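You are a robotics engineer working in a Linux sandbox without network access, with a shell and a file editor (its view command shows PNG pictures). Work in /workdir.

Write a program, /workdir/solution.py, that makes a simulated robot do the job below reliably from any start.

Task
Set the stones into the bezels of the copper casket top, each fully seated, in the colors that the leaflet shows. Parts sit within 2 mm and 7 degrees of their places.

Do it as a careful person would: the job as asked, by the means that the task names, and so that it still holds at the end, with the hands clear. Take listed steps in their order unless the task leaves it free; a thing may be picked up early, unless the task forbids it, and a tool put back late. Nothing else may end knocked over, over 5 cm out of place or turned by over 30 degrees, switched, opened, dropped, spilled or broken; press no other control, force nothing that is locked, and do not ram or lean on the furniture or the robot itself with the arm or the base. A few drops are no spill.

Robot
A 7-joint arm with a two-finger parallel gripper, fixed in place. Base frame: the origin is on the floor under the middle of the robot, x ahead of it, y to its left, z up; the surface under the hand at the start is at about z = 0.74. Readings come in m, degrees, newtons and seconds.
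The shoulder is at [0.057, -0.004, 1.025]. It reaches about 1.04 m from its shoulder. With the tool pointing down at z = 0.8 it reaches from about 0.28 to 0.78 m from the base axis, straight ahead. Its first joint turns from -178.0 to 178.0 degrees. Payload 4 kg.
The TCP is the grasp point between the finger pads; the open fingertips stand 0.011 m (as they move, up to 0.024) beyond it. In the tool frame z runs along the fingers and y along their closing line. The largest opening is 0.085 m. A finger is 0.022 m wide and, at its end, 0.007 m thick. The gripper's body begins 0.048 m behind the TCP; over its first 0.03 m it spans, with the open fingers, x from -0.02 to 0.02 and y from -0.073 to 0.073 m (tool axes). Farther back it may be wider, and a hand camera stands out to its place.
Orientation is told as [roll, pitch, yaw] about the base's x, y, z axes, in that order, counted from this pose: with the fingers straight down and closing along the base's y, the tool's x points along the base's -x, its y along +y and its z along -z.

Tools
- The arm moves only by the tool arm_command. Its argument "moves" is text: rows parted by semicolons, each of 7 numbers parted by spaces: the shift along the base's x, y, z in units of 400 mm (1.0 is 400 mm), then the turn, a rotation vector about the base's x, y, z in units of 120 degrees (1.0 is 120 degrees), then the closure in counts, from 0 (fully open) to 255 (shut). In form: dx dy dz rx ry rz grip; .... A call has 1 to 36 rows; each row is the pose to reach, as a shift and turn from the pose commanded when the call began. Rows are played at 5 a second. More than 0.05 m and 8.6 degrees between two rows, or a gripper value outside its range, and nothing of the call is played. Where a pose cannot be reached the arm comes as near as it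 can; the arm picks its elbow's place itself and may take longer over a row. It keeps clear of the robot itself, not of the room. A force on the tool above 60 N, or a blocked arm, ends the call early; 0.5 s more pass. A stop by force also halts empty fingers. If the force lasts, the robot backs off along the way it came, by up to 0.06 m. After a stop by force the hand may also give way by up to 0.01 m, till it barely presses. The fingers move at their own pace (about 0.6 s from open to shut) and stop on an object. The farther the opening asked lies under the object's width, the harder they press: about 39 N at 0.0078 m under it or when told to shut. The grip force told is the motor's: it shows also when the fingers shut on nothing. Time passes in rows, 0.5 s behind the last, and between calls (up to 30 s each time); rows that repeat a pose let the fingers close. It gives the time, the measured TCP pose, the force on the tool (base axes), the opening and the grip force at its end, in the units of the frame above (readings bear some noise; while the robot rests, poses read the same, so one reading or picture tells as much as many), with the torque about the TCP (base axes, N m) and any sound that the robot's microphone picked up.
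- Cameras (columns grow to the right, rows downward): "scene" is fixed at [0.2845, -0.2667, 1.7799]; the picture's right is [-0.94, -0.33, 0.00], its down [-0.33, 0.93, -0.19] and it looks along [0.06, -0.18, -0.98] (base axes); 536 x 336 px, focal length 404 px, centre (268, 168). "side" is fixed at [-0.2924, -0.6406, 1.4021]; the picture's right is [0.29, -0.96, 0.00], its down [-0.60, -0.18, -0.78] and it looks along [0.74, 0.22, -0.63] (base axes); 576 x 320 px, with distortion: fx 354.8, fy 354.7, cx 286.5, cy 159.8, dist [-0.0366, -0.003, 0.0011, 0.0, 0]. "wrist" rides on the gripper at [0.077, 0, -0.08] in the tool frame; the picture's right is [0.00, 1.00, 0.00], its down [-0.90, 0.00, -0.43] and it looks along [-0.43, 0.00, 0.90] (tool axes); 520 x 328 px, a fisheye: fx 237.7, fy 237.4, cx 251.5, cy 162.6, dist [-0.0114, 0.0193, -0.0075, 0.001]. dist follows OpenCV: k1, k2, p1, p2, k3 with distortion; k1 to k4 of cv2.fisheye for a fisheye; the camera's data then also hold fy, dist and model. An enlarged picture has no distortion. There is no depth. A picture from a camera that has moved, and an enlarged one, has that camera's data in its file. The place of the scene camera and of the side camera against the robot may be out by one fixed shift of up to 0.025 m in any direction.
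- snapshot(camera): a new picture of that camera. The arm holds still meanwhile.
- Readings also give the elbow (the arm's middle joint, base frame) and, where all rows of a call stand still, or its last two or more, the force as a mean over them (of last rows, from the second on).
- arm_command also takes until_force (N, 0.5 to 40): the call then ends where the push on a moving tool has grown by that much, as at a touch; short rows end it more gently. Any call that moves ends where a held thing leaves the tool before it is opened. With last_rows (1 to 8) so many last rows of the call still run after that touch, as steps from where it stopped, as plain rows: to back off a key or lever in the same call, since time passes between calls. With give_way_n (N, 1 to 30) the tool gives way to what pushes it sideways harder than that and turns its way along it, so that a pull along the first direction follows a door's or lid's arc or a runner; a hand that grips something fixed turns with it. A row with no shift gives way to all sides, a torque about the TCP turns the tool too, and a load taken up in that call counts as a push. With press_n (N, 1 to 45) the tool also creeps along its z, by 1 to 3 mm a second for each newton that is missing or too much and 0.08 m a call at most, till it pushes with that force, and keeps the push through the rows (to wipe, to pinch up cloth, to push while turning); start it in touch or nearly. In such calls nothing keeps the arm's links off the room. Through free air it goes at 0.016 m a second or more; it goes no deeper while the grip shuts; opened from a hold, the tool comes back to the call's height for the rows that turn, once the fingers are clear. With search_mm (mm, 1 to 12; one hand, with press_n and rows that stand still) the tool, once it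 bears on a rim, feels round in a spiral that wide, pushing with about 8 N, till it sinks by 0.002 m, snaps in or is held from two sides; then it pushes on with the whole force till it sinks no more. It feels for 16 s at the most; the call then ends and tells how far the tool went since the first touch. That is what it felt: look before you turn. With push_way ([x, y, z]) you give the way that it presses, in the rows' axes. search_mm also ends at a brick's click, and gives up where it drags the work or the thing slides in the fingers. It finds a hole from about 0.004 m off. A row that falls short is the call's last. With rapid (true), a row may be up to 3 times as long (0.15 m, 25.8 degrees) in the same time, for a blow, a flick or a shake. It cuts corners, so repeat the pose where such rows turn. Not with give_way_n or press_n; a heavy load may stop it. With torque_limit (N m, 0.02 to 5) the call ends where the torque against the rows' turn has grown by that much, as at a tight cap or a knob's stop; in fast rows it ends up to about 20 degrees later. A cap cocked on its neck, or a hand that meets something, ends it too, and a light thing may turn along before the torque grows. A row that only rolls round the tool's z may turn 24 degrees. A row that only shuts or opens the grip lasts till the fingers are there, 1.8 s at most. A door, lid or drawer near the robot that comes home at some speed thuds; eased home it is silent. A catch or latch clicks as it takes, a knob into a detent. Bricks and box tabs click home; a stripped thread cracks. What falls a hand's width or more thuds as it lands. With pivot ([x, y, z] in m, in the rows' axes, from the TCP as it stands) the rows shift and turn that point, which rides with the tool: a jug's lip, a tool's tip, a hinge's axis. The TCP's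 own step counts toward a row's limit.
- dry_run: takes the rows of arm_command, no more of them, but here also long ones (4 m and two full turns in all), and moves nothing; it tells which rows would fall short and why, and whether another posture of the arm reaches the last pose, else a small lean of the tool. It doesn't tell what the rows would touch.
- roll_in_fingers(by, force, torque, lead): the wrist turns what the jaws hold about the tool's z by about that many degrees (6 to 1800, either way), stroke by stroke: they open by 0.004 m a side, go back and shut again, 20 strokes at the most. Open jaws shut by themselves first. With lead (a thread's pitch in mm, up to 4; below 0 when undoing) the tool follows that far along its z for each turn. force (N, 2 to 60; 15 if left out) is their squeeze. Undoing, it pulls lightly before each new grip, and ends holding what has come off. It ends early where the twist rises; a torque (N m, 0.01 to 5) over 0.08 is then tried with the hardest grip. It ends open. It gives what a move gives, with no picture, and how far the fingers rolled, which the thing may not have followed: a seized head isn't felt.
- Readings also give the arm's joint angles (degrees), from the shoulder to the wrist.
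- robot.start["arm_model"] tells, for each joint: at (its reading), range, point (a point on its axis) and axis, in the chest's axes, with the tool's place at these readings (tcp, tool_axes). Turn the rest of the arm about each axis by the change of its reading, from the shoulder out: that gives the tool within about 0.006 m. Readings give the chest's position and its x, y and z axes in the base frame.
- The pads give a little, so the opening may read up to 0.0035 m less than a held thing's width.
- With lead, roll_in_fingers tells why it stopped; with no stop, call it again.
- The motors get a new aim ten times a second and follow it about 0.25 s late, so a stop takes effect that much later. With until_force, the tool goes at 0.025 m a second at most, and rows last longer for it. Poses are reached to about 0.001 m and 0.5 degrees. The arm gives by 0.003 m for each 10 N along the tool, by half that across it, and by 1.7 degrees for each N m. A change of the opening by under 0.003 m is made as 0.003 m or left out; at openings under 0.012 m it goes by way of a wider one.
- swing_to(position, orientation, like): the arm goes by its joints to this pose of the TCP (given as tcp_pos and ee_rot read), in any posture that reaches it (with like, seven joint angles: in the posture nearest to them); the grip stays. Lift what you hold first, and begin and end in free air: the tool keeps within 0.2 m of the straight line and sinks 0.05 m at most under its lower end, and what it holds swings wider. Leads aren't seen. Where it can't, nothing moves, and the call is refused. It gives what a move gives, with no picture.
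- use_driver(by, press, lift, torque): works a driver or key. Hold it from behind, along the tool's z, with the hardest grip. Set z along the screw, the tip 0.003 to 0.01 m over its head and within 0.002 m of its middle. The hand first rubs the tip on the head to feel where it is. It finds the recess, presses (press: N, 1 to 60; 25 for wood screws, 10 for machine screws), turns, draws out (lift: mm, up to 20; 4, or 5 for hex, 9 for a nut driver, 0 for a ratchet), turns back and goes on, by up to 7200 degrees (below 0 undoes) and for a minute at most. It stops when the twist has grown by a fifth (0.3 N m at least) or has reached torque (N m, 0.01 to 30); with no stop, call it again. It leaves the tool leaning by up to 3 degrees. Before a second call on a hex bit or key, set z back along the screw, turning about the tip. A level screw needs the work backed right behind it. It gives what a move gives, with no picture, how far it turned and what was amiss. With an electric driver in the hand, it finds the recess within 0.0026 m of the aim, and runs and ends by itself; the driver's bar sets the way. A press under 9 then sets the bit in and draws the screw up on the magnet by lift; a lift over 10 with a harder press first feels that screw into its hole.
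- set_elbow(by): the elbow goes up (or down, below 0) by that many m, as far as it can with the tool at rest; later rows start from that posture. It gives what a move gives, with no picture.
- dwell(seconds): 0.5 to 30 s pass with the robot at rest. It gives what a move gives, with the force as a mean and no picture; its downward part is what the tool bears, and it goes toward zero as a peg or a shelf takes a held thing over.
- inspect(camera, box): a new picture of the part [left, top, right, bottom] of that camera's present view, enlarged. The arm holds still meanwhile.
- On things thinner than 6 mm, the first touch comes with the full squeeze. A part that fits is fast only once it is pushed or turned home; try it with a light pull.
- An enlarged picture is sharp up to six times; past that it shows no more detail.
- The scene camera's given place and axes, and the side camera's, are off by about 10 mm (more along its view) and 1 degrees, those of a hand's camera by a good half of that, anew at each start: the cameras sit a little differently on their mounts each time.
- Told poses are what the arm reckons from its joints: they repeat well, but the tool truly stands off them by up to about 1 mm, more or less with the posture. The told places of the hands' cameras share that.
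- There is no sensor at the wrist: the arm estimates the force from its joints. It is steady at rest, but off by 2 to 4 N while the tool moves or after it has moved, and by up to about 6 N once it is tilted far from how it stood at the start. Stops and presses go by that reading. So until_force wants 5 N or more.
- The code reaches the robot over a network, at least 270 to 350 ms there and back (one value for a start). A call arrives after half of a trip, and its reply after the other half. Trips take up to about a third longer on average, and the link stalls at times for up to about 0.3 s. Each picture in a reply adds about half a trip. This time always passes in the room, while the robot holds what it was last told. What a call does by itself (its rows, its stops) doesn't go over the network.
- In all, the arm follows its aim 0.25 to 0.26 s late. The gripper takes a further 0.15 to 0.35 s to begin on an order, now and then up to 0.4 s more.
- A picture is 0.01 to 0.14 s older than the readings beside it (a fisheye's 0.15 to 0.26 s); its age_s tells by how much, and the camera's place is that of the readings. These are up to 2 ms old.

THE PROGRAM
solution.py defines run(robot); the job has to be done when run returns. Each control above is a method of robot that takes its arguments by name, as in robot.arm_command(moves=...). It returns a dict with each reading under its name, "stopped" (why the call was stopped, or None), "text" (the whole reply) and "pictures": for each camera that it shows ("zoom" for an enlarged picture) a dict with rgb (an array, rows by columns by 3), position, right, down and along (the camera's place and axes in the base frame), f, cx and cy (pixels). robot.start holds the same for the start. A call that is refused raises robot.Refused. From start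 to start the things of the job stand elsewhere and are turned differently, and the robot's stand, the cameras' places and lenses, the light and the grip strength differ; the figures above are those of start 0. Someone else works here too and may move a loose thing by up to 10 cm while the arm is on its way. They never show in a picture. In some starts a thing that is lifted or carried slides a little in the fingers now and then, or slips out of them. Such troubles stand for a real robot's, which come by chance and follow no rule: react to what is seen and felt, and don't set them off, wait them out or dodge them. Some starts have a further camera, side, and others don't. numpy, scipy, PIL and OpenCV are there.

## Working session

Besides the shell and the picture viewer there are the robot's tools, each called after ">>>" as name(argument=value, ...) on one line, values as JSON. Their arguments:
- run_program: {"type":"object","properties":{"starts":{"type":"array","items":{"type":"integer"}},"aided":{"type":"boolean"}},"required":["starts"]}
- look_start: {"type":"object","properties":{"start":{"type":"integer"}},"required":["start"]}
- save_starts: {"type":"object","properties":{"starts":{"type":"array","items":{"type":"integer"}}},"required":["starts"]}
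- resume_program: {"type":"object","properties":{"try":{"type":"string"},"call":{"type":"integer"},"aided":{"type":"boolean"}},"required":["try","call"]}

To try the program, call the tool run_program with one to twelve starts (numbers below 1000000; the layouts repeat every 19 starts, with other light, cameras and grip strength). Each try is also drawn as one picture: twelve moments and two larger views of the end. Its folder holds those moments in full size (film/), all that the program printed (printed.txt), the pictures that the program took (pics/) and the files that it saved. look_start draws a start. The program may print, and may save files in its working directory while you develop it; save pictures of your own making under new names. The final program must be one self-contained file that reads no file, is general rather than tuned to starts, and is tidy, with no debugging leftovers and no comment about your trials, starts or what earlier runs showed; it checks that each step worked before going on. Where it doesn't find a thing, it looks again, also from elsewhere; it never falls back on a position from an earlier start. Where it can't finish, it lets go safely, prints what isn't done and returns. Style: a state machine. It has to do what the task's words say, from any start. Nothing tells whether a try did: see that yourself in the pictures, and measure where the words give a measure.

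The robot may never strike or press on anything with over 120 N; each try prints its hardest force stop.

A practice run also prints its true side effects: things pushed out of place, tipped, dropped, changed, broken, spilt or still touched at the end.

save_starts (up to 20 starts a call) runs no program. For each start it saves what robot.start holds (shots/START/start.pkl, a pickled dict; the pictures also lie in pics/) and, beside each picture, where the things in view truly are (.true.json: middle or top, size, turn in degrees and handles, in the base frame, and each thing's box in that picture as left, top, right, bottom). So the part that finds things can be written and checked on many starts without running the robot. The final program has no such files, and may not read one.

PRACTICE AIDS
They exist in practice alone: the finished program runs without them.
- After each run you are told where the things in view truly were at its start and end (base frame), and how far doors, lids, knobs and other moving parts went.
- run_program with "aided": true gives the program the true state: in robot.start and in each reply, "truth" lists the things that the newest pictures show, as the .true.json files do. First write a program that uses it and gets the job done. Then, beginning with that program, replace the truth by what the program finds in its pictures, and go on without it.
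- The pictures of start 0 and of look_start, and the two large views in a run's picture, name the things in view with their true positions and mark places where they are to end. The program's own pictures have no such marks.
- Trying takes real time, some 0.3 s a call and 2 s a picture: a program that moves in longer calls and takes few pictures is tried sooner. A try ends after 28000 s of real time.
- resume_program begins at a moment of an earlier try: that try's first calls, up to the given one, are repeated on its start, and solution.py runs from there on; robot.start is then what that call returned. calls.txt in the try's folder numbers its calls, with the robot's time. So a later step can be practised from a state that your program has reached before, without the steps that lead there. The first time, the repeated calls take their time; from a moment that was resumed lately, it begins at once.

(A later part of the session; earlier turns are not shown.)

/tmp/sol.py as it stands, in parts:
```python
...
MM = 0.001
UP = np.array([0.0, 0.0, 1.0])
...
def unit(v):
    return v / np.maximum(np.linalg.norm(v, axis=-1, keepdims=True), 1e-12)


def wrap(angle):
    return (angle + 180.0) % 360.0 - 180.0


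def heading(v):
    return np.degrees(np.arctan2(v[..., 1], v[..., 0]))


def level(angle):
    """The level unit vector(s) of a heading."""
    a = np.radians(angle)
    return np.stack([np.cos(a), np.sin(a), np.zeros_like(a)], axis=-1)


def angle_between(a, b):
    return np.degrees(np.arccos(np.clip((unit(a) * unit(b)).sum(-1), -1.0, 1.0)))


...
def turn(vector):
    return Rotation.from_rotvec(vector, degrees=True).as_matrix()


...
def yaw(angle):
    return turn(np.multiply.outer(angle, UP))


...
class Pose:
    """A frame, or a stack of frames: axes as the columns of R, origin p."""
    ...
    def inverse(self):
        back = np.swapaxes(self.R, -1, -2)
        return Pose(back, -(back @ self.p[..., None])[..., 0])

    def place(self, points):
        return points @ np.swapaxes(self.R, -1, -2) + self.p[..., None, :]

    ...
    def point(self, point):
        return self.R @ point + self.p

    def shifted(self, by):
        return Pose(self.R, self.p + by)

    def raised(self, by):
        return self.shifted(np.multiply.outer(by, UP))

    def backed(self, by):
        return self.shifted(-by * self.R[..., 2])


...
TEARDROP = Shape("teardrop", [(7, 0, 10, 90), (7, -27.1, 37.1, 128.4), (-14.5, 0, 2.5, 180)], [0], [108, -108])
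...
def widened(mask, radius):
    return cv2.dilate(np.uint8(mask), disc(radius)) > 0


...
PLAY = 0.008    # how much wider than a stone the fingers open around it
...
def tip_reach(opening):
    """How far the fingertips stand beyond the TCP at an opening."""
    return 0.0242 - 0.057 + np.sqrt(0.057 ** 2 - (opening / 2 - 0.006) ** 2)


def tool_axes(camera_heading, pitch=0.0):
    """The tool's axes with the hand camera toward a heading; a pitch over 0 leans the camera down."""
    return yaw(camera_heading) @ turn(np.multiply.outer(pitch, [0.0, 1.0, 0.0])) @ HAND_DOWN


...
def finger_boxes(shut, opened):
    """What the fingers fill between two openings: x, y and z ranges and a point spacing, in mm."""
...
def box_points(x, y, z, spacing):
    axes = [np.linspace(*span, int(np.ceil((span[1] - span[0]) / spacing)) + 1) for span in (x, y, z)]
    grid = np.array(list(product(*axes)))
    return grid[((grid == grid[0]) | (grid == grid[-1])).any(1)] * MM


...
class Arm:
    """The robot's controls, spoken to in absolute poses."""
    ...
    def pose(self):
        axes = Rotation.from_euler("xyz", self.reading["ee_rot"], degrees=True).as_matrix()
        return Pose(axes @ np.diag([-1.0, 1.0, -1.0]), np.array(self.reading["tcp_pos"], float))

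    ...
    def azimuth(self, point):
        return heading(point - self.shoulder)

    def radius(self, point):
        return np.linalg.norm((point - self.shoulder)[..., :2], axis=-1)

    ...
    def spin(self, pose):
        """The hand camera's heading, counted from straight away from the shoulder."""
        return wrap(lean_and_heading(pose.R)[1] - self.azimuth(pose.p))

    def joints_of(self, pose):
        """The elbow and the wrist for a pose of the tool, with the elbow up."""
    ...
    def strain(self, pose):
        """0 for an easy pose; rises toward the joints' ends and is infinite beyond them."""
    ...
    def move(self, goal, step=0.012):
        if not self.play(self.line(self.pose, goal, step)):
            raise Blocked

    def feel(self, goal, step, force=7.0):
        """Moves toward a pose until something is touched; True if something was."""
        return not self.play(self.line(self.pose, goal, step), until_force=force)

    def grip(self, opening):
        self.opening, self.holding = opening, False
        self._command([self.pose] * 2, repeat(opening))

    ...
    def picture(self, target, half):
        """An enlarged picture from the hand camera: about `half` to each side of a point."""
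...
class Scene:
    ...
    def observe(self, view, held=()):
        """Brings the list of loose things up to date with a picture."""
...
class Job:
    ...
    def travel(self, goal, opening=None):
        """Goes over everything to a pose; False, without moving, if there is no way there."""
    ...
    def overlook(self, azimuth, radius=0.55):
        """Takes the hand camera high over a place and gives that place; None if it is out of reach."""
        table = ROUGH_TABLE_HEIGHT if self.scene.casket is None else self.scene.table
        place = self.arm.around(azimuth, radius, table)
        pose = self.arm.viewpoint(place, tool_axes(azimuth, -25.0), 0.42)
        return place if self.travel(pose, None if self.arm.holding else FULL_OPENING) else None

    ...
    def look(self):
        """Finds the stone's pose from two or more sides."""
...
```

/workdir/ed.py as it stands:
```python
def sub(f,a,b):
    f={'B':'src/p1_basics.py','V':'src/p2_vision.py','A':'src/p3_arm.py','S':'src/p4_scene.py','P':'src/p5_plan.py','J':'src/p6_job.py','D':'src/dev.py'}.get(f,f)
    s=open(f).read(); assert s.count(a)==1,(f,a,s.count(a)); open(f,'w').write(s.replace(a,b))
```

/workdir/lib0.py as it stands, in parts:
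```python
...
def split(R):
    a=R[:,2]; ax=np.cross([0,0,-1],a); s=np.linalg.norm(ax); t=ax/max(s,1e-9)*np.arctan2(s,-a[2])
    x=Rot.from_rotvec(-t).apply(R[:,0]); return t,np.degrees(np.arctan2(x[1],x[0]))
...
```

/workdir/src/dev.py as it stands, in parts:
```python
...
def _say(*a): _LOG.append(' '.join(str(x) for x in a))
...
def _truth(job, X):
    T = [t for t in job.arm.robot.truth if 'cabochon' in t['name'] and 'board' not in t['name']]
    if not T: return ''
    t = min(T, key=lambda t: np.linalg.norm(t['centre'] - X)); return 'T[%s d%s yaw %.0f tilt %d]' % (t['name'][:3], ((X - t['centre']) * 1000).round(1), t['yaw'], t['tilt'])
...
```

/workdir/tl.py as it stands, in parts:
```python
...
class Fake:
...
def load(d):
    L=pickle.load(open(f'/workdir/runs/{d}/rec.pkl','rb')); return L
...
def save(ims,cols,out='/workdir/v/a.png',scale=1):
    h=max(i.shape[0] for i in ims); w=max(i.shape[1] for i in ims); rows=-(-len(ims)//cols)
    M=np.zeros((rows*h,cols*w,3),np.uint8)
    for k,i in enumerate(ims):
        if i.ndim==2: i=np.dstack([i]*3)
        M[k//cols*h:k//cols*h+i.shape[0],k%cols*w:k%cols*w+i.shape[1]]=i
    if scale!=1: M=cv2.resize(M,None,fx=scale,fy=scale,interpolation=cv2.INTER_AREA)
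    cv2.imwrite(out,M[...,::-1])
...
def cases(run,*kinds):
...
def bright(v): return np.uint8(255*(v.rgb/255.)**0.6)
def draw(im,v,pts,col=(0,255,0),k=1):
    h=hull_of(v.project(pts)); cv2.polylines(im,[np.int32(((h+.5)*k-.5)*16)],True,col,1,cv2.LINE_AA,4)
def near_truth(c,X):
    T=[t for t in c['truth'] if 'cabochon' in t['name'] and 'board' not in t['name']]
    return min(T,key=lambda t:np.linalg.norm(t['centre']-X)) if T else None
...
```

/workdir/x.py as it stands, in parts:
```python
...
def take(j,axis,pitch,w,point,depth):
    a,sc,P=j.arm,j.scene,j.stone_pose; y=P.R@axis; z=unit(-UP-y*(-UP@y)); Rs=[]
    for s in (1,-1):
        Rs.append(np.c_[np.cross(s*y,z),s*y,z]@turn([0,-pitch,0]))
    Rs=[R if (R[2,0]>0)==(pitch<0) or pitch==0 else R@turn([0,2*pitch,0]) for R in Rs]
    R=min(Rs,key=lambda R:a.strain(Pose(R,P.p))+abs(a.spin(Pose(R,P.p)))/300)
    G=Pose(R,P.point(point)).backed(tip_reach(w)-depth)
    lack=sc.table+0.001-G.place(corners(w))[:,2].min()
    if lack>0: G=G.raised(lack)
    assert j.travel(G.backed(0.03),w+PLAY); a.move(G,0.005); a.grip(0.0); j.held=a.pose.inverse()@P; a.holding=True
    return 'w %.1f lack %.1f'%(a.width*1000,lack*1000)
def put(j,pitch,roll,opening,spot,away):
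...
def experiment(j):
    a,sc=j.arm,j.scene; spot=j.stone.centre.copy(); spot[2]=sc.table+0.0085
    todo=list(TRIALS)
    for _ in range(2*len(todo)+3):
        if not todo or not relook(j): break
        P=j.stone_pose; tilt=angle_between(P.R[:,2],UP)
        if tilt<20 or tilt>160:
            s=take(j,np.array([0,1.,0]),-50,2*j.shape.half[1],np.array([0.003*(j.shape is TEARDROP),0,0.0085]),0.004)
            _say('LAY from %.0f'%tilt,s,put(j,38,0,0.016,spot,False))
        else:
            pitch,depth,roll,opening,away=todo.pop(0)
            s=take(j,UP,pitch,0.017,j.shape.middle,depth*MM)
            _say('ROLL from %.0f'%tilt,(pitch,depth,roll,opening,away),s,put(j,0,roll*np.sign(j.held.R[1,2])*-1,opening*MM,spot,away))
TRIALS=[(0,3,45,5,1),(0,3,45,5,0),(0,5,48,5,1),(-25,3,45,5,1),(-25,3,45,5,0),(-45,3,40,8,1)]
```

```bash
cd /workdir && cat > x2.py <<'E'

def relook(j):
    a,sc=j.arm,j.scene
    for _ in range(4):
        nxt=j.look()
        if nxt==j.plan: return True
        j.overlook(a.azimuth(j.stone.centre), a.radius(j.stone.centre)); sc.observe(a.picture(j.stone.centre,0.2))
        j.stone=min([t for t in sc.things if t.colour==j.stone.colour],key=lambda t:np.linalg.norm(t.centre-j.stone.centre))
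    return False
def corners(w): return np.vstack([box_points(x,y,z,99) for x,y,z,_ in finger_boxes(w,w)[::3]])
def take(j,axis,pitch,w,point,depth,tipdown=False):
    a,sc,P=j.arm,j.scene,j.stone_pose; y=P.R@axis; z=unit(-UP-y*(-UP@y)); Rs=[]
    for s in (1,-1):
        Rs.append(np.c_[np.cross(s*y,z),s*y,z]@turn([0,-pitch,0]))
    Rs=[R if (R[2,0]>0)==(pitch<0) or pitch==0 else R@turn([0,2*pitch,0]) for R in Rs]
    R=min(Rs,key=lambda R:a.strain(Pose(R,P.p))+abs(a.spin(Pose(R,P.p)))/300)
    G=Pose(R,P.point(point)).backed(tip_reach(w)-depth)
    lack=sc.table+0.001-G.place(corners(w))[:,2].min()
    if lack>0: G=G.raised(lack)
    if not j.travel(G.backed(0.03),w+PLAY): return None
    a.move(G,0.005); a.grip(0.0); j.held=a.pose.inverse()@P; a.holding=True
    return 'w %.1f lack %.1f'%(a.width*1000,lack*1000)
def put(j,pitch,roll,opening,spot,away,back=0.001):
    a,sc=j.arm,j.scene
    Rs=yaw(np.arange(0.,360,15))@turn([roll,0,0])@tool_axes(0.,pitch)
    ax=(Rs@j.held.R)[:,:,0]
    c=[a.strain(Pose(R,spot).backed(0.02))+abs(a.spin(Pose(R,spot)))/300 for R in Rs]; R=Rs[np.argmin(c)]
    G=Pose(R,spot-R@j.held.point(j.shape.middle))
    zf=G.place(corners(a.width))[:,2].min(); zs=(G@j.held).place(j.shape.vertices)[:,2].min()
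    G=G.raised(sc.table-min(zf,zs)); S=(G@j.held).R; tilt=angle_between(S[:,2],UP)
    assert j.travel(G.raised(0.02)); hit=a.feel(G.raised(-0.006),1.5*MM,6.0); dz=a.pose.p[2]-G.p[2]
    if back: a.move(a.pose.raised(back))
    a.grip(a.width+opening); t1=a.picture(spot,0.05); s1=_truth(j,spot)[-9:]
    if away:
        way=unit(-S[:,2]*[1,1,0]); a.move(a.pose.shifted(way*0.03+UP*0.003),0.004)
    else: a.move(a.pose.backed(0.025),0.004)
    a.move(a.pose.raised(0.04)); a.picture(spot,0.05)
    j.stone.centre=spot*1; j.stone.outline=spot+0.022*level(np.arange(0.,360,30)); j.stone.doubt=0.02
    return 'tilt %.0f down@%.0f hang %.1f touch %d dz %.1f open:%s end:%s'%(tilt,heading(-S[2]),(zs-zf)*1000,hit,dz*1000,s1,_truth(j,spot)[5:])
def experiment(j):
    a,sc=j.arm,j.scene
    ok=[s for s,r in zip(sc.spots,sc.spot_room) if r>0.09 and all(np.linalg.norm(s-t.centre)>0.1 for t in sc.things if t is not j.stone)]
    spot=min(ok,key=lambda s:abs(a.radius(s)-0.48)+0.2*np.linalg.norm(s-j.stone.centre)).copy(); spot[2]=sc.table+0.0085
    todo=list(TRIALS)
    for _ in range(3*len(todo)+3):
        if not todo or not relook(j): break
        P=j.stone_pose; tilt=angle_between(P.R[:,2],UP); mid=np.array([0.005*(j.shape is TEARDROP),0,0.0085]); s=None
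        if tilt<20 or tilt>160:
            s=take(j,np.array([0,1.,0]),-50,2*j.shape.half[1],mid,0.004)
            if s: _say('LAY from %.0f'%tilt,s,put(j,38,0,0.016,spot,False))
        elif abs(tilt-90)<15:
            pitch,depth,pitch2,roll,opening,away,back=todo[0]
            s=take(j,UP,pitch,0.017,j.shape.middle,depth*MM)
            if s: _say('ROLL from %.0f'%tilt,todo.pop(0),s,put(j,pitch2,roll*np.sign(j.held.R[1,2])*-1,opening*MM,spot,away,back*MM))
        if not s:
            s=take(j,P.R.T@unit(np.cross(UP,P.R[:,0])),0,0.023,j.shape.middle,0.007)
            _say('MOVE from %.0f'%tilt,s,put(j,0,0,0.016,spot,False))
E
(cat x2.py; echo "TRIALS=[(0,2,0,48,4,1,0),(-50,3,28,35,12,1,1),(0,2,0,48,4,0,0),(-50,3,28,35,12,0,1),(0,1,0,52,4,1,0),(-50,3,28,42,10,1,1),(0,0,0,50,4,1,0),(-50,3,28,42,10,0,1)]") > x.py; python3 mkres.py 009_start13 107 x.py;  sed -n 105,109p runs/009_start13/calls.txt
```

```text
state at 107 look purple
105 172.4 s inspect
106 174.9 s arm_command
107 175.2 s inspect
108 176.2 s dry_run
109 176.5 s dry_run
```

>>> resume_program(try="009_start13", call=107, aided=true)

```text
start 13: the program ran to its end; ended at 853 s after 404 calls; force stops 0; side effects: none; picture: runs/012_start13/film.png
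truly, at the start (base frame, m): copper casket top middle [0.425, -0.422, 0.753], turned -137.0 degrees; yellow round cabochon middle [0.555, -0.285, 0.757], turned 124.0 degrees; purple teardrop cabochon middle [0.744, -0.255, 0.757], turned -106.0 degrees; purple teardrop cabochon middle [0.235, -0.774, 0.749], turned 156.0 degrees; purple teardrop cabochon middle [0.498, -0.101, 0.748], turned -173.0 degrees; purple teardrop cabochon middle [0.287, -0.717, 0.757], turned -56.0 degrees; purple teardrop cabochon middle [0.13, -0.418, 0.748], turned 141.0 degrees; green leaf cabochon middle [0.102, -0.448, 0.748], turned 149.0 degrees; green leaf cabochon middle [0.416, -0.142, 0.748], turned 66.0 degrees; green leaf cabochon middle [0.692, -0.279, 0.757], turned 46.0 degrees; green leaf cabochon middle [0.315, -0.554, 0.757], turned -40.0 degrees; red square cabochon middle [0.663, -0.251, 0.757], turned -29.0 degrees; blue square cabochon middle [0.516, -0.044, 0.748], turned -146.0 degrees; red square cabochon middle [0.133, -0.68, 0.749], turned 29.0 degrees; blue square cabochon middle [0.602, -0.397, 0.748], turned 53.0 degrees; cabochon board middle [0.649, -0.25, 0.744], turned -135.0 degrees
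truly, at the end (base frame, m): copper casket top middle [0.425, -0.422, 0.753], turned -137.0 degrees; yellow round cabochon middle [0.426, -0.422, 0.769], turned 79.0 degrees; purple teardrop cabochon middle [0.744, -0.255, 0.757], turned -106.0 degrees; purple teardrop cabochon middle [0.011, -0.521, 0.748], turned 90.0 degrees; purple teardrop cabochon middle [0.383, -0.414, 0.769], turned 169.0 degrees; purple teardrop cabochon middle [0.287, -0.717, 0.757], turned -56.0 degrees; purple teardrop cabochon middle [0.421, -0.378, 0.769], turned 97.0 degrees; green leaf cabochon middle [0.102, -0.448, 0.748], turned 149.0 degrees; green leaf cabochon middle [0.416, -0.142, 0.748], turned 66.0 degrees; green leaf cabochon middle [0.692, -0.279, 0.757], turned 46.0 degrees; green leaf cabochon middle [0.315, -0.554, 0.757], turned -40.0 degrees; red square cabochon middle [0.663, -0.251, 0.757], turned -29.0 degrees; blue square cabochon middle [0.516, -0.044, 0.748], turned -146.0 degrees; red square cabochon middle [0.133, -0.68, 0.749], turned 29.0 degrees; blue square cabochon middle [0.602, -0.397, 0.748], turned 53.0 degrees; black square cabochon middle [0.251, -0.52, 0.757], turned -25.0 degrees
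```

```bash
cd /workdir && grep -E "ROLL|LAY|MOVE|STOP|dry|Error" runs/012_start13/log.txt | cut -c1-260
```

```text
ROLL from 89 (0, 2, 0, 48, 4, 1, 0) w 16.4 lack -5.8 tilt 42 down@109 hang 0.8 touch 1 dz -1.4 open: tilt 45] end: d[-9.7  0.1  0.5] yaw 73 tilt 0]
MOVE from 0 w 20.4 lack -0.5 tilt 0 down@116 hang -1.8 touch 1 dz -0.1 open:9 tilt 0] end: d[0.3 0.1 0.5] yaw 89 tilt 0]
MOVE from 0 w 20.4 lack -0.5 tilt 1 down@69 hang -1.6 touch 1 dz -0.2 open:9 tilt 0] end: d[1.3 0.1 0.5] yaw 89 tilt 0]
MOVE from 0 w 20.4 lack -0.5 tilt 0 down@136 hang -1.5 touch 1 dz 0.0 open:9 tilt 0] end: d[0.3 0.1 0.5] yaw 89 tilt 0]
MOVE from 0 w 20.4 lack -0.5 tilt 0 down@-47 hang -1.5 touch 1 dz 0.4 open:9 tilt 0] end: d[ 0.3 -0.9  0.5] yaw 89 tilt 0]
MOVE from 0 w 20.4 lack -0.5 tilt 0 down@117 hang -1.1 touch 1 dz -0.0 open:9 tilt 0] end: d[0.3 0.1 0.5] yaw 89 tilt 0]
MOVE from 0 w 20.4 lack -0.5 tilt 0 down@47 hang -1.6 touch 1 dz 0.1 open:9 tilt 0] end: d[0.3 0.1 0.5] yaw 89 tilt 0]
MOVE from 0 w 20.4 lack -0.5 tilt 0 down@28 hang -1.2 touch 1 dz -0.1 open:9 tilt 0] end: d[0.3 0.1 0.5] yaw 89 tilt 0]
MOVE from 0 w 20.4 lack -0.5 tilt 0 down@-137 hang -1.5 touch 1 dz -0.1 open:8 tilt 0] end: d[0.3 0.1 0.5] yaw 88 tilt 0]
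MOVE from 0 w 20.4 lack -0.5 tilt 0 down@91 hang -1.5 touch 1 dz 0.2 open:9 tilt 0] end: d[ 1.3 -0.9  0.5] yaw 89 tilt 0]
MOVE from 0 w 20.4 lack -0.5 tilt 0 down@57 hang -1.2 touch 1 dz -0.1 open:9 tilt 0] end: d[0.3 0.1 0.5] yaw 89 tilt 0]
MOVE from 0 w 20.4 lack -0.5 tilt 0 down@-93 hang -1.8 touch 1 dz 0.3 open:9 tilt 0] end: d[-0.7  1.1  0.5] yaw 89 tilt 0]
MOVE from 0 w 20.4 lack -0.5 tilt 0 down@47 hang -1.2 touch 1 dz 0.1 open:8 tilt 0] end: d[0.3 0.1 0.5] yaw 88 tilt 0]
MOVE from 0 w 20.4 lack -0.5 tilt 0 down@150 hang -1.0 touch 1 dz 0.2 open:8 tilt 0] end: d[-0.7  0.1  0.5] yaw 88 tilt 0]
MOVE from 0 w 20.4 lack -0.5 tilt 0 down@-65 hang -1.6 touch 1 dz -0.1 open:9 tilt 0] end: d[-0.7  0.1  0.5] yaw 89 tilt 0]
MOVE from 0 w 20.4 lack -0.5 tilt 0 down@92 hang -1.4 touch 1 dz -0.0 open:9 tilt 0] end: d[-0.7  1.1  0.5] yaw 89 tilt 0]
MOVE from 0 w 20.4 lack -0.5 tilt 0 down@-46 hang -1.6 touch 1 dz -0.2 open:0 tilt 0] end: d[0.3 0.1 0.5] yaw 90 tilt 0]
MOVE from 0 w 20.4 lack -0.5 tilt 0 down@65 hang -1.3 touch 1 dz 0.2 open:9 tilt 0] end: d[0.3 0.1 0.5] yaw 89 tilt 0]
MOVE from 0 w 20.4 lack -0.5 tilt 0 down@-137 hang -0.9 touch 1 dz -0.2 open:8 tilt 0] end: d[0.3 0.1 0.5] yaw 88 tilt 0]
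MOVE from 0 w 20.4 lack -0.5 tilt 0 down@34 hang -1.4 touch 1 dz -0.3 open:0 tilt 0] end: d[0.3 0.1 0.5] yaw 90 tilt 0]
MOVE from 0 w 20.4 lack -0.5 tilt 0 down@47 hang -1.1 touch 1 dz -0.4 open:9 tilt 0] end: d[-0.7  1.1  0.5] yaw 89 tilt 0]
MOVE from 0 w 20.4 lack -0.5 tilt 0 down@161 hang -1.4 touch 1 dz -0.1 open:9 tilt 0] end: d[0.3 0.1 0.5] yaw 89 tilt 0]
MOVE from 0 w 20.4 lack -0.5 tilt 0 down@-137 hang -1.4 touch 1 dz 0.1 open:0 tilt 0] end: d[0.3 0.1 0.5] yaw 90 tilt 0]
MOVE from 0 w 20.4 lack -0.5 tilt 0 down@-155 hang -1.7 touch 1 dz -0.2 open:8 tilt 0] end: d[0.3 1.1 0.5] yaw 88 tilt 0]
MOVE from 0 w 20.4 lack -0.5 tilt 0 down@163 hang -0.7 touch 1 dz 0.1 open:9 tilt 0] end: d[0.3 0.1 0.5] yaw 89 tilt 0]
MOVE from 0 w 20.4 lack -0.5 tilt 0 down@117 hang -1.4 touch 1 dz -0.2 open:9 tilt 0] end: d[-0.7  0.1  0.5] yaw 89 tilt 0]
MOVE from 0 w 20.4 lack -0.5 tilt 0 down@135 hang -1.0 touch 1 dz -0.1 open:0 tilt 0] end: d[ 0.3 -0.9  0.5] yaw 90 tilt 0]
```

```bash
cd /workdir && python3 - <<'E'
from ed import sub
sub('x2.py',"c=[a.strain(Pose(R,spot).backed(0.02))+abs(a.spin(Pose(R,spot)))/300 for R in Rs]","c=[a.strain(Pose(R,spot).backed(0.02))+abs(a.spin(Pose(R,spot)))/300+(radial and angle_between(x*[1,1,0],-level(a.azimuth(spot)))/60) for R,x in zip(Rs,ax)]")
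sub('x2.py',"away,back=0.001):","away,back=0.001,radial=0):")
sub('x2.py',"put(j,0,0,0.016,spot,False))","put(j,0,0,0.016,spot,False,radial=1))")
sub('x2.py',"away,back*MM))","away,back*MM,1))")
sub('x2.py',"            s=take(j,P.R.T@","            moves+=1; assert moves<6\n            s=take(j,P.R.T@")
sub('x2.py',"todo=list(TRIALS)","todo=list(TRIALS); moves=0")
E
(cat x2.py; echo "TRIALS=[(0,1,0,50,4,1,0),(0,2,0,48,4,0,0),(0,0,0,52,4,1,0),(0,3,0,48,4,1,0),(0,-1,0,52,4,1,0),(0,1,0,45,4,1,0),(-15,1,0,50,4,1,0),(-35,1,-35,50,4,1,0)]") > x.py; python3 mkres.py 009_start13 107 x.py
```

```text
state at 107 look purple
```

>>> resume_program(try="009_start13", call=107, aided=true)

```text
start 13: the program crashed; ended at 334 s after 93 calls; force stops 0; side effects: none; picture: runs/013_start13/film.png
truly, at the start (base frame, m): copper casket top middle [0.425, -0.422, 0.753], turned -137.0 degrees; yellow round cabochon middle [0.555, -0.285, 0.757], turned 124.0 degrees; purple teardrop cabochon middle [0.744, -0.255, 0.757], turned -106.0 degrees; purple teardrop cabochon middle [0.235, -0.774, 0.749], turned 156.0 degrees; purple teardrop cabochon middle [0.498, -0.101, 0.748], turned -173.0 degrees; purple teardrop cabochon middle [0.287, -0.717, 0.757], turned -56.0 degrees; purple teardrop cabochon middle [0.13, -0.418, 0.748], turned 141.0 degrees; green leaf cabochon middle [0.102, -0.448, 0.748], turned 149.0 degrees; green leaf cabochon middle [0.416, -0.142, 0.748], turned 66.0 degrees; green leaf cabochon middle [0.692, -0.279, 0.757], turned 46.0 degrees; green leaf cabochon middle [0.315, -0.554, 0.757], turned -40.0 degrees; red square cabochon middle [0.663, -0.251, 0.757], turned -29.0 degrees; blue square cabochon middle [0.516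, -0.044, 0.748], turned -146.0 degrees; red square cabochon middle [0.133, -0.68, 0.749], turned 29.0 degrees; blue square cabochon middle [0.602, -0.397, 0.748], turned 53.0 degrees; cabochon board middle [0.649, -0.25, 0.744], turned -135.0 degrees
truly, at the end (base frame, m): copper casket top middle [0.425, -0.422, 0.753], turned -137.0 degrees; yellow round cabochon middle [0.426, -0.422, 0.769], turned 79.0 degrees; purple teardrop cabochon middle [0.744, -0.255, 0.757], turned -106.0 degrees; purple teardrop cabochon middle [0.012, -0.522, 0.748], turned 89.0 degrees; purple teardrop cabochon middle [0.383, -0.414, 0.769], turned 169.0 degrees; purple teardrop cabochon middle [0.287, -0.717, 0.757], turned -56.0 degrees; purple teardrop cabochon middle [0.421, -0.378, 0.769], turned 97.0 degrees; green leaf cabochon middle [0.102, -0.448, 0.748], turned 149.0 degrees; green leaf cabochon middle [0.416, -0.142, 0.748], turned 66.0 degrees; green leaf cabochon middle [0.692, -0.279, 0.757], turned 46.0 degrees; green leaf cabochon middle [0.315, -0.554, 0.757], turned -40.0 degrees; red square cabochon middle [0.663, -0.251, 0.757], turned -29.0 degrees; blue square cabochon middle [0.516, -0.044, 0.748], turned -146.0 degrees; red square cabochon middle [0.133, -0.68, 0.749], turned 29.0 degrees; blue square cabochon middle [0.602, -0.397, 0.748], turned 53.0 degrees; black square cabochon middle [0.251, -0.52, 0.757], turned -25.0 degrees
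CRASH
Traceback (most recent call last):
  File "solution.py", line 1918, in run
    try: _run(rec)
         ~~~~^^^^^
  File "solution.py", line 1933, in _run
    experiment(j)
    ~~~~~~~~~~^^^
  File "solution.py", line 1989, in experiment
    moves+=1; assert moves<6
                     ^^^^^^^
AssertionError
```

```bash
cd /workdir && grep -E "ROLL|LAY|MOVE|STOP|dry|Error" runs/013_start13/log.txt | cut -c1-200
```

```text
ROLL from 89 (0, 1, 0, 50, 4, 1, 0) w 16.4 lack -7.1 tilt 40 down@110 hang -0.3 touch 1 dz -1.0 open: tilt 43] end: d[-7.7 -1.9  0.5] yaw 88 tilt 0]
MOVE from 0 w 20.4 lack -0.5 tilt 0 down@-86 hang -1.2 touch 1 dz -0.1 open:8 tilt 0] end: d[0.3 0.1 0.5] yaw 88 tilt 0]
MOVE from 0 w 20.4 lack -0.5 tilt 0 down@92 hang -1.4 touch 1 dz -0.0 open:9 tilt 0] end: d[0.3 0.1 0.5] yaw 89 tilt 0]
MOVE from 0 w 20.4 lack -0.5 tilt 0 down@-47 hang -1.3 touch 1 dz -0.2 open:9 tilt 0] end: d[0.3 0.1 0.5] yaw 89 tilt 0]
MOVE from 0 w 20.4 lack -0.5 tilt 0 down@139 hang -1.3 touch 1 dz -0.0 open:9 tilt 0] end: d[0.3 0.1 0.5] yaw 89 tilt 0]
MOVE from 0 w 20.4 lack -0.5 tilt 0 down@28 hang -1.3 touch 1 dz 0.0 open:9 tilt 0] end: d[-0.7  0.1  0.5] yaw 89 tilt 0]
AssertionError
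```

```bash
cd /workdir && sed -i 's/a.radius(s)-0.48/a.radius(s)-0.6/' x2.py
(cat x2.py; echo "TRIALS=[(0,2,0,48,4,0,0),(0,0,0,52,4,1,0),(0,3,0,48,4,1,0),(0,-1,0,52,4,1,0),(0,1,0,45,4,1,0),(-15,1,0,50,4,1,0),(-35,1,-35,50,4,1,0)]") > x.py; python3 mkres.py 009_start13 107 x.py
```

```text
state at 107 look purple
```

>>> resume_program(try="009_start13", call=107, aided=true)

```text
start 13: the program crashed; ended at 315 s after 69 calls; force stops 0; side effects: casket stone2 is still touched; picture: runs/014_start13/film.png
truly, at the start (base frame, m): copper casket top middle [0.425, -0.422, 0.753], turned -137.0 degrees; yellow round cabochon middle [0.555, -0.285, 0.757], turned 124.0 degrees; purple teardrop cabochon middle [0.744, -0.255, 0.757], turned -106.0 degrees; purple teardrop cabochon middle [0.235, -0.774, 0.749], turned 156.0 degrees; purple teardrop cabochon middle [0.498, -0.101, 0.748], turned -173.0 degrees; purple teardrop cabochon middle [0.287, -0.717, 0.757], turned -56.0 degrees; purple teardrop cabochon middle [0.13, -0.418, 0.748], turned 141.0 degrees; green leaf cabochon middle [0.102, -0.448, 0.748], turned 149.0 degrees; green leaf cabochon middle [0.416, -0.142, 0.748], turned 66.0 degrees; green leaf cabochon middle [0.692, -0.279, 0.757], turned 46.0 degrees; green leaf cabochon middle [0.315, -0.554, 0.757], turned -40.0 degrees; red square cabochon middle [0.663, -0.251, 0.757], turned -29.0 degrees; blue square cabochon middle [0.516, -0.044, 0.748], turned -146.0 degrees; red square cabochon middle [0.133, -0.68, 0.749], turned 29.0 degrees; blue square cabochon middle [0.602, -0.397, 0.748], turned 53.0 degrees; cabochon board middle [0.649, -0.25, 0.744], turned -135.0 degrees
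truly, at the end (base frame, m): copper casket top middle [0.425, -0.422, 0.753], turned -137.0 degrees; yellow round cabochon middle [0.426, -0.422, 0.769], turned 79.0 degrees; purple teardrop cabochon middle [0.744, -0.255, 0.757], turned -106.0 degrees; purple teardrop cabochon middle [-0.059, -0.604, 0.749], turned -91.0 degrees; purple teardrop cabochon middle [0.383, -0.414, 0.769], turned 169.0 degrees; purple teardrop cabochon middle [0.287, -0.717, 0.757], turned -56.0 degrees; purple teardrop cabochon middle [0.421, -0.378, 0.769], turned 97.0 degrees; green leaf cabochon middle [0.102, -0.448, 0.748], turned 149.0 degrees; green leaf cabochon middle [0.416, -0.142, 0.748], turned 66.0 degrees; green leaf cabochon middle [0.692, -0.279, 0.757], turned 46.0 degrees; green leaf cabochon middle [0.315, -0.554, 0.757], turned -40.0 degrees; red square cabochon middle [0.663, -0.251, 0.757], turned -29.0 degrees; blue square cabochon middle [0.516, -0.044, 0.748], turned -146.0 degrees; red square cabochon middle [0.133, -0.68, 0.749], turned 29.0 degrees; blue square cabochon middle [0.602, -0.397, 0.748], turned 53.0 degrees; gem board middle [0.251, -0.618, 0.744], turned -137.0 degrees
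CRASH
Traceback (most recent call last):
  File "solution.py", line 1918, in run
    try: _run(rec)
         ~~~~^^^^^
  File "solution.py", line 1933, in _run
    experiment(j)
    ~~~~~~~~~~^^^
  File "solution.py", line 1987, in experiment
    if s: _say('ROLL from %.0f'%tilt,todo.pop(0),s,put(j,pitch2,roll*np.sign(j.held.R[1,2])*-1,opening*MM,spot,away,back*MM,1))
                                                   ~~~^^^^^^^^^^^^^^^^^^^^^^^^^^^^^^^^^^^^^^^^^^^^^^^^^^^^^^^^^^^^^^^^^^^^^^^^
  File "solution.py", line 1964, in put
    assert j.travel(G.raised(0.02)); hit=a.feel(G.raised(-0.006),1.5*MM,6.0); dz=a.pose.p[2]-G.p[2]
           ~~~~~~~~^^^^^^^^^^^^^^^^
AssertionError
```

```bash
cd /workdir && grep -E "ROLL|LAY|MOVE|STOP|dry|Error" runs/014_start13/log.txt | cut -c1-200
```

```text
ROLL from 89 (0, 2, 0, 48, 4, 0, 0) w 16.8 lack -6.1 tilt 42 down@109 hang 1.2 touch 1 dz -1.0 open: tilt 43] end: d[-7.7  0.1  0.5] yaw 76 tilt 0]
LAY from 0 w 20.4 lack 3.5 tilt 88 down@180 hang -12.5 touch 1 dz -0.1 open: tilt 90] end: d[  0.3 -13.9  -0.5] yaw 91 tilt 90]
ROLL from 89 (0, 0, 0, 52, 4, 1, 0) w 16.4 lack -8.2 tilt 38 down@110 hang 0.3 touch 1 dz -0.6 open: tilt 38] end: d[-7.7  0.1  0.5] yaw 74 tilt 0]
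LAY from 0 w 20.4 lack 3.5 tilt 88 down@-180 hang -12.9 touch 1 dz -1.1 open: tilt 90] end: d[ 0.3 12.1 -0.5] yaw -90 tilt 90]
    if s: _say('ROLL from %.0f'%tilt,todo.pop(0),s,put(j,pitch2,roll*np.sign(j.held.R[1,2])*-1,opening*MM,spot,away,back*MM,1))
AssertionError
```

```bash
cd /workdir
cat > q.py <<'E'
exec(open('tl.py').read())
L=load('009_start13')
print([j['range'] for j in L[0][2]['arm_model']['joints']] if 'joints' in L[0][2]['arm_model'] else L[0][2]['arm_model']['range'])
for n in list(range(348,412)):
    name,kw,r=L[n]
    if name in('arm_command','set_elbow') and n%2==0 or name=='set_elbow': print(n,name,r['joint angles'],'az %.0f'%heading(np.array(r['tcp_pos'])-[0.057,0,0]))
ims=[]
for run,n in (('009_start7',95),('009_start5',69)):
    C=list(cases(run,'approach','look'))
    k=next(i for i,x in enumerate(C) if x[0]['n']>=n and x[0]['kind']=='approach')
    for c,j,v in C[k-1:k+1]:
        im=bright(v); 
        if c['kind']=='approach': draw(im,v,j.stone_pose.place(j.shape.vertices)); im[widened(v.hand,1)&~v.hand]=255; print(near_truth(c,j.stone_pose.p),j.stone_pose.p)
        ims.append(im)
save(ims,4,scale=0.6)
E
python3 q.py
```

```text
[[-175.0, 175.0], [-126.0, 126.0], [-175.0, 175.0], [2.0, 145.0], [-175.0, 175.0], [-117.0, 117.0], [-175.0, 175.0]]
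359 set_elbow [138.6, -14.2, 143.5, 95.9, 11.8, 47.8, -7.3] az -9
360 arm_command [154.3, -15.2, 136.9, 96.1, 15.8, 48.4, -11.5] az 11
362 arm_command [138.8, -14.2, 144.1, 95.6, 10.8, 48.0, -6.5] az -9
364 arm_command [122.0, -13.8, 147.6, 95.6, 10.6, 48.0, -6.1] az -29
366 arm_command [101.9, -13.8, 147.5, 95.6, 10.8, 48.0, -6.7] az -49
368 arm_command [81.7, -13.8, 147.1, 95.8, 10.6, 47.9, -6.6] az -69
370 arm_command [63.6, -13.4, 149.7, 96.0, 10.0, 47.4, -5.9] az -89
372 arm_command [41.9, -13.7, 147.8, 95.9, 10.0, 47.5, -6.1] az -109
374 arm_command [22.2, -13.9, 147.8, 95.3, 10.4, 48.5, -6.4] az -129
376 arm_command [37.5, -14.6, 140.7, 95.8, 14.9, 48.4, -10.4] az -109
378 arm_command [50.4, -16.2, 131.6, 96.0, 18.0, 49.0, -13.1] az -89
380 arm_command [67.9, -17.5, 127.0, 96.0, 21.6, 49.6, -16.2] az -69
382 arm_command [83.4, -19.0, 120.4, 96.5, 25.0, 50.2, -19.2] az -49
384 arm_command [102.5, -20.3, 117.4, 96.0, 28.2, 51.7, -22.1] az -29
386 arm_command [119.4, -21.9, 112.8, 96.5, 30.7, 52.1, -23.8] az -9
388 arm_command [139.1, -23.4, 109.8, 96.2, 34.5, 53.9, -27.4] az 11
390 arm_command [157.9, -24.6, 107.8, 96.2, 35.7, 54.4, -28.4] az 31
392 arm_command [62.4, -32.1, 138.7, 73.3, 27.0, 57.7, -15.7] az -91
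410 arm_command [175.4, -55.3, 90.1, 64.7, 72.3, 82.8, -34.6] az 29
411 set_elbow [175.4, -52.8, 94.9, 64.8, 67.8, 79.7, -33.4] az 29
{'name': 'green leaf cabochon', 'centre': [0.631, -0.417, 0.757], 'size': [0.04, 0.018, 0.017], 'yaw': -6.0, 'tilt': 0, 'foot_top_z': [0.749, 0.766]} [ 0.661 -0.489  0.749]
{'name': 'white teardrop cabochon', 'centre': [0.35, -0.624, 0.757], 'size': [0.034, 0.02, 0.017], 'yaw': -34.0, 'tilt': 0, 'foot_top_z': [0.749, 0.766]} [ 0.324 -0.664  0.749]
```

View /workdir/v/a.png

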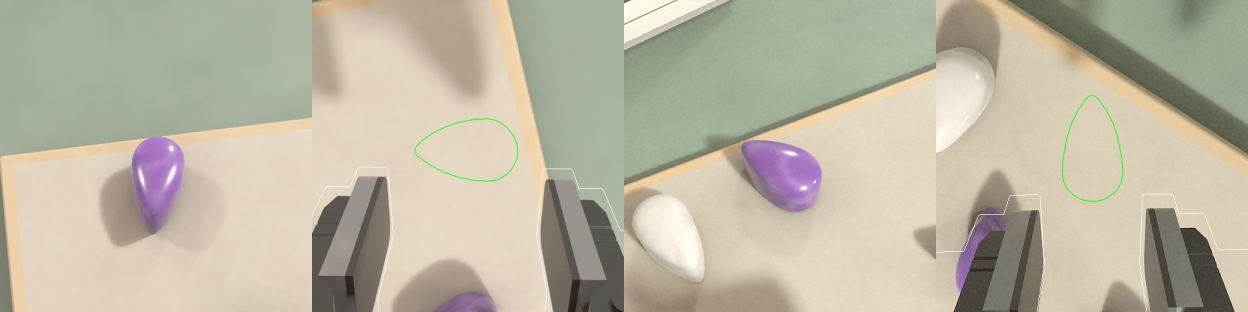

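```bash
cd /workdir && cat > q.py <<'E'
exec(open('tl.py').read())
for run in ('009_start13','009_start5','009_start10','009_start7'):
    L=load(run); last=0; print(run); a=Arm(Fake(L[0][2])); j2=[]
    for n,(name,kw,r) in enumerate(L[:400] if '13' in run else L):
        if name in('arm_command','set_elbow') and not isinstance(r,str):
            a.reading=r; q=r['joint angles']; e,w=a.joints_of(a.pose); d=wrap(q[0]-a.azimuth(w)); j2.append(q[1])
            if abs(d-last)>22 or name=='set_elbow' and abs(d-last)>5: print('  ',n,name,q,'d %.0f'%d,'model j2 %.0f'%(angle_between(e-a.shoulder,UP)*np.sign((e-a.shoulder)[:2]@(w-a.shoulder)[:2])),'rw %.2f'%a.radius(w)); last=d
    print('  j2 pct',np.percentile(j2,[0,2,10,50]))
E
python3 q.py
```

```text
009_start13
   2 arm_command [90.4, -15.7, 131.7, 97.8, 18.1, 47.3, -13.1] d 139 model j2 12 rw 0.39
   10 arm_command [125.2, -54.8, 132.3, 49.8, 47.1, 98.5, 42.1] d 162 model j2 49 rw 0.63
   20 arm_command [39.7, -21.9, 112.6, 96.6, 31.7, 52.2, -24.9] d 129 model j2 12 rw 0.39
   30 set_elbow [128.3, -17.0, 128.8, 95.9, 19.5, 49.5, -14.2] d 138 model j2 13 rw 0.39
   35 arm_command [136.9, -65.7, 143.7, 45.1, 31.1, 88.6, -12.0] d 167 model j2 62 rw 0.67
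   171 arm_command [36.2, -42.1, 83.8, 96.5, 60.3, 71.9, -47.2] d 125 model j2 12 rw 0.39
   181 set_elbow [127.4, -17.2, 127.0, 96.0, 21.0, 49.6, -15.6] d 136 model j2 13 rw 0.39
   182 arm_command [65.0, -52.2, 148.8, 68.5, 26.6, 65.9, -14.7] d 163 model j2 49 rw 0.60
   209 arm_command [41.3, -20.6, 115.9, 96.6, 28.8, 51.2, -22.5] d 130 model j2 12 rw 0.39
   219 set_elbow [135.3, -14.8, 138.4, 96.3, 14.9, 47.9, -10.5] d 144 model j2 12 rw 0.39
   246 set_elbow [127.6, -17.3, 127.2, 95.9, 20.7, 49.7, -15.4] d 137 model j2 13 rw 0.39
   247 arm_command [68.6, -55.4, 150.3, 60.4, 25.4, 69.9, -12.0] d 165 model j2 53 rw 0.63
   249 arm_command [35.7, -87.5, 102.1, 126.1, 141.4, 74.3, -90.1] d 132 model j2 48 rw 0.35
   253 arm_command [66.0, -83.4, 90.8, 38.8, 85.3, 94.7, -107.4] d 162 model j2 67 rw 0.69
   271 arm_command [52.2, -84.8, 119.9, 129.6, 153.2, 102.4, -130.5] d 135 model j2 58 rw 0.32
   292 arm_command [59.6, -47.0, 150.9, 78.7, 23.6, 60.4, -15.0] d 162 model j2 44 rw 0.56
   340 arm_command [36.2, -66.6, 121.8, 119.7, 135.1, 62.5, -117.6] d 140 model j2 47 rw 0.39
   359 set_elbow [138.6, -14.2, 143.5, 95.9, 11.8, 47.8, -7.3] d 148 model j2 12 rw 0.39
  j2 pct [-108.1  -106.42  -85.5   -63.9 ]
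009_start5
   24 arm_command [-52.7, 14.4, -31.0, 95.4, 12.1, 47.5, -10.4] d -25 model j2 12 rw 0.39
   66 arm_command [-59.3, 46.2, 12.6, 116.6, 12.9, -27.9, -18.1] d 9 model j2 46 rw 0.40
   72 arm_command [-112.8, 14.7, -30.8, 94.9, 11.8, 48.1, -9.7] d -24 model j2 12 rw 0.39
   82 set_elbow [-16.1, 12.5, -9.9, 95.8, 3.9, 46.9, -3.7] d -8 model j2 12 rw 0.39
   140 arm_command [-69.7, 49.3, 33.0, 84.3, -30.3, 55.4, -31.9] d 18 model j2 46 rw 0.55
   237 arm_command [-11.3, 38.9, -6.1, 97.9, 22.4, 41.5, 93.3] d -4 model j2 39 rw 0.48
   239 arm_command [-2.4, 43.6, 39.6, 99.2, -49.9, 53.5, -70.0] d 25 model j2 39 rw 0.48
   277 arm_command [-57.5, 46.5, 1.3, 80.5, -1.5, 53.0, 80.1] d 1 model j2 47 rw 0.56
   341 arm_command [-36.4, 51.3, 42.3, 86.0, -32.4, 52.2, -42.2] d 23 model j2 46 rw 0.54
   391 arm_command [-120.6, 73.1, -0.9, 57.3, -47.9, 89.6, 138.4] d -0 model j2 73 rw 0.64
   412 arm_command [-46.0, 15.9, 54.7, 97.7, -22.3, 49.5, 19.5] d 42 model j2 12 rw 0.39
   424 arm_command [-76.0, 60.9, 41.0, 59.1, -32.7, 83.0, 19.0] d 16 model j2 57 rw 0.64
   436 arm_command [-45.9, 16.2, 55.1, 97.1, -22.2, 50.1, 19.8] d 42 model j2 12 rw 0.39
   444 arm_command [10.9, 12.1, 23.3, 96.9, -7.9, 47.0, 6.9] d 19 model j2 12 rw 0.39
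   484 arm_command [-111.1, 60.0, -9.2, 68.5, -34.2, 53.3, 105.7] d -5 model j2 59 rw 0.61
   497 arm_command [-35.9, 77.2, 73.0, 70.8, -44.2, 49.4, -41.9] d 29 model j2 59 rw 0.61
   530 set_elbow [-45.9, 15.9, 54.6, 97.6, -21.8, 49.3, 19.4] d 42 model j2 12 rw 0.39
   533 arm_command [-16.5, 44.5, 27.0, 90.3, -19.7, 62.6, 17.1] d 16 model j2 43 rw 0.52
   545 arm_command [41.2, 76.5, 59.2, 126.6, -164.2, 69.4, 116.8] d 41 model j2 56 rw 0.34
   553 arm_command [22.5, 69.6, 53.3, 42.9, -37.8, 86.9, 70.5] d 15 model j2 64 rw 0.68
   571 arm_command [32.9, 41.0, 73.0, 121.2, -48.9, 56.0, 52.0] d 48 model j2 23 rw 0.36
   581 arm_command [-15.6, 67.6, 64.5, 60.0, -57.6, 81.2, 23.9] d 23 model j2 56 rw 0.64
   601 arm_command [18.2, 29.8, 99.2, 104.7, -47.2, 62.7, 44.1] d 66 model j2 6 rw 0.34
   604 arm_command [-30.6, 64.6, 63.9, 69.7, -61.6, 71.8, 45.8] d 27 model j2 52 rw 0.60
   606 arm_command [18.1, 29.1, 98.6, 104.9, -46.6, 62.2, 43.8] d 66 model j2 6 rw 0.34
   609 arm_command [-30.7, 64.3, 63.4, 70.1, -61.6, 71.3, 44.7] d 27 model j2 52 rw 0.60
   666 arm_command [21.0, 16.7, 87.7, 106.0, -29.7, 51.4, 28.9] d 69 model j2 5 rw 0.34
  j2 pct [ 7.6   12.386 19.03  51.9  ]
009_start10
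   2 arm_command [-2.9, 16.2, 55.0, 97.7, -22.7, 49.6, 20.2] d 42 model j2 12 rw 0.39
   14 arm_command [-28.4, 51.1, 34.1, 48.9, -11.9, 91.4, 69.9] d 12 model j2 49 rw 0.63
   24 arm_command [-43.6, 19.9, 67.4, 98.8, -30.6, 51.2, 26.9] d 49 model j2 12 rw 0.39
   34 arm_command [14.2, 48.8, 29.0, 91.9, -30.4, 47.1, 24.8] d 17 model j2 46 rw 0.52
   123 arm_command [-104.0, 49.3, -11.8, 109.5, -4.6, -22.7, 15.2] d -8 model j2 48 rw 0.43
   385 arm_command [-43.6, 16.1, -38.9, 96.5, 17.1, 46.4, -14.9] d -30 model j2 12 rw 0.38
   393 arm_command [-98.8, 12.7, -7.0, 96.7, 2.8, 45.8, -2.6] d -6 model j2 12 rw 0.39
   434 arm_command [-43.9, 16.3, -39.4, 96.1, 17.1, 46.9, -14.5] d -31 model j2 12 rw 0.39
   438 arm_command [-69.8, 54.2, -17.8, 63.6, 14.0, 76.6, -9.3] d -8 model j2 53 rw 0.62
   467 arm_command [-75.3, 61.1, 21.5, 136.7, 1.1, -73.9, -22.4] d 16 model j2 59 rw 0.28
   536 arm_command [-43.9, 12.9, -13.0, 97.0, 4.7, 45.3, -4.3] d -11 model j2 12 rw 0.39
  j2 pct [ 5.9   12.658 40.1   54.45 ]
009_start7
   2 arm_command [-45.6, 15.8, -38.9, 95.7, 16.6, 47.5, -14.0] d -30 model j2 12 rw 0.39
   21 arm_command [-1.7, 43.5, -3.3, 60.6, 21.7, 82.4, -111.3] d -2 model j2 43 rw 0.59
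   27 arm_command [-60.5, 14.6, -31.9, 96.8, 13.9, 46.3, -12.0] d -25 model j2 12 rw 0.38
   35 set_elbow [-9.6, 16.9, -44.1, 96.3, 19.5, 47.6, -16.3] d -34 model j2 12 rw 0.38
   40 arm_command [5.5, 59.0, -14.8, 54.3, 0.7, 69.2, -84.5] d -6 model j2 58 rw 0.65
   57 arm_command [-8.1, 50.8, 26.4, 96.6, 27.4, 13.7, -76.0] d 16 model j2 49 rw 0.50
   60 arm_command [-51.2, 66.2, -26.1, 41.8, 22.4, 68.3, 17.8] d -8 model j2 64 rw 0.68
   78 arm_command [-10.6, 46.7, -47.9, 105.8, 45.6, 49.1, 22.7] d -31 model j2 36 rw 0.44
   92 arm_command [-15.7, 68.8, 5.0, 45.6, 33.6, 64.7, -96.3] d 2 model j2 69 rw 0.68
   97 arm_command [-82.7, 14.9, -34.1, 96.7, 13.5, 46.3, -11.8] d -27 model j2 12 rw 0.38
   107 set_elbow [4.6, 13.6, -24.7, 97.0, 9.6, 45.6, -8.2] d -20 model j2 12 rw 0.38
   111 arm_command [10.2, 58.0, 6.8, 54.4, -18.6, 64.5, -104.4] d 3 model j2 58 rw 0.65
   165 arm_command [-23.3, 46.8, -41.5, 85.8, 34.1, 60.0, 71.9] d -23 model j2 39 rw 0.52
   175 arm_command [-23.6, 54.6, -0.3, 62.3, 0.6, 62.7, -43.5] d -0 model j2 55 rw 0.62
   250 arm_command [-45.5, 29.1, -35.1, 119.0, 26.3, 39.5, 75.8] d -26 model j2 24 rw 0.36
   262 arm_command [-1.7, 43.9, 8.7, 86.3, -7.8, 50.3, -53.9] d 5 model j2 44 rw 0.53
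   352 arm_command [-27.7, 26.7, -42.9, 126.8, 30.6, 36.9, 39.9] d -33 model j2 20 rw 0.31
   364 arm_command [-29.2, 62.3, -18.7, 47.9, 17.3, 71.8, 13.3] d -6 model j2 61 rw 0.66
   399 arm_command [-49.2, 7.8, -37.5, 104.4, 8.2, 44.5, -7.1] d -34 model j2 5 rw 0.33
  j2 pct [ 7.8   14.392 32.11  50.7  ]
```

```bash
cd /workdir && cat > q.py <<'E'
import pickle,glob,json,numpy as np
for d in sorted(glob.glob('shots/*'),key=lambda s:int(s.split('/')[1])):
    s=pickle.load(open(d+'/start.pkl','rb')); T=[]
    for f in glob.glob(d+'/pics/*scene.true.json'):
        T=json.load(open(f)); T=T if isinstance(T,list) else T.get('things',T)
    sh=np.array(s['chest position'])+[0.057,0,0]
    az=lambda t:np.degrees(np.arctan2(t['centre'][1]-sh[1],t['centre'][0]-sh[0]))
    try: A=[az(t) for t in T if 'cabochon' in t['name']]; ck=[az(t) for t in T if 'casket' in t['name']]; x='casket %.0f stones %.0f..%.0f'%(ck[0],min(A),max(A))
    except Exception as e: x=repr(e)[:40]+str(T)[:100]
    print(d[6:],np.round(s['joint angles']).astype(int),np.round(s['tcp_pos'],2),x)
E
python3 q.py
```

```text
0 [ -35   16    9   96   -2   68 -135] [ 0.36 -0.27  1.  ] casket -48 stones -84..-7
1 [-106   24    0   82    0   74  -74] [-0.07 -0.45  1.01] casket -63 stones -92..-27
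2 [-97  24  17  79  -7  78 -65] [-0.09 -0.45  1.03] casket -59 stones -91..-22
3 [ -68   18    0   87    0   75 -112] [ 0.22 -0.4   1.04] casket -53 stones -85..-11
4 [  13   30   43   80  -20   78 -149] [ 0.54 -0.11  1.01] casket -43 stones -77..-4
5 [ -58   14    0   92    0   74 -122] [ 0.27 -0.34  1.04] casket -48 stones -88..-15
6 [  17   25   46   87  -18   76 -149] [ 0.5  -0.1   1.02] casket -53 stones -99..-8
7 [ -52   22    1   90    0   68 -126] [ 0.33 -0.36  0.98] casket -16 stones -55..23
8 [ -45   24    3   82   -1   74 -133] [ 0.39 -0.34  1.02] casket -47 stones -84..-7
9 [-12  31 -48  81  23  78 143] [0.51 0.14 1.02] casket -9 stones -59..26
10 [  32   46   82   79  -46   92 -135] [ 0.55 -0.07  1.01] casket -53 stones -80..-11
11 [-21  24 -62  88  21  81 138] [0.44 0.15 1.06] casket -15 stones -51..31
12 [-99  24   0  82   0  74 -81] [-0.02 -0.47  1.02] casket -59 stones -86..-19
13 [123 -43  79  89  43  98 140] [ 0.46 -0.03  1.08] casket -49 stones -84..-5
14 [ -12   27   33   74  -14   84 -136] [ 0.48 -0.26  1.05] casket -42 stones -80..-3
15 [ -57   16    0   87    0   77 -122] [ 0.29 -0.36  1.05] casket -49 stones -84..-14
16 [-85  20   1  82   0  78 -94] [ 0.1  -0.45  1.04] casket -51 stones -88..-11
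17 [ -54   16    1   86    0   78 -125] [ 0.3  -0.34  1.05] casket -47 stones -85..-12
18 [  -9   29   31   83  -15   73 -138] [ 0.49 -0.23  0.99] casket -8 stones -45..35
19 [ -15   23   27   80  -10   80 -137] [ 0.45 -0.26  1.04] casket -48 stones -84..-7
20 [ -60   16    0   82    0   82 -120] [ 0.27 -0.37  1.08] casket -63 stones -92..-27
38 [ -76   21    1   91    0   68 -103] [ 0.16 -0.43  0.99] casket -48 stones -84..-7
57 [ -52   17    1   92    0   70 -127] [ 0.32 -0.34  1.01] casket -48 stones -84..-7
1001 [-95   9   1  89   0  82 -84] [ 0.02 -0.38  1.09] casket -49 stones -84..-5
5002 [ -56   16    1   86    0   78 -123] [ 0.29 -0.35  1.05] casket -48 stones -88..-15
77777 [ -71   18    1   84    0   78 -108] [ 0.2  -0.42  1.05] casket -53 stones -80..-11
123456 [  -4   13   23   88   -5   80 -152] [ 0.44 -0.15  1.07] casket -49 stones -84..-5
```

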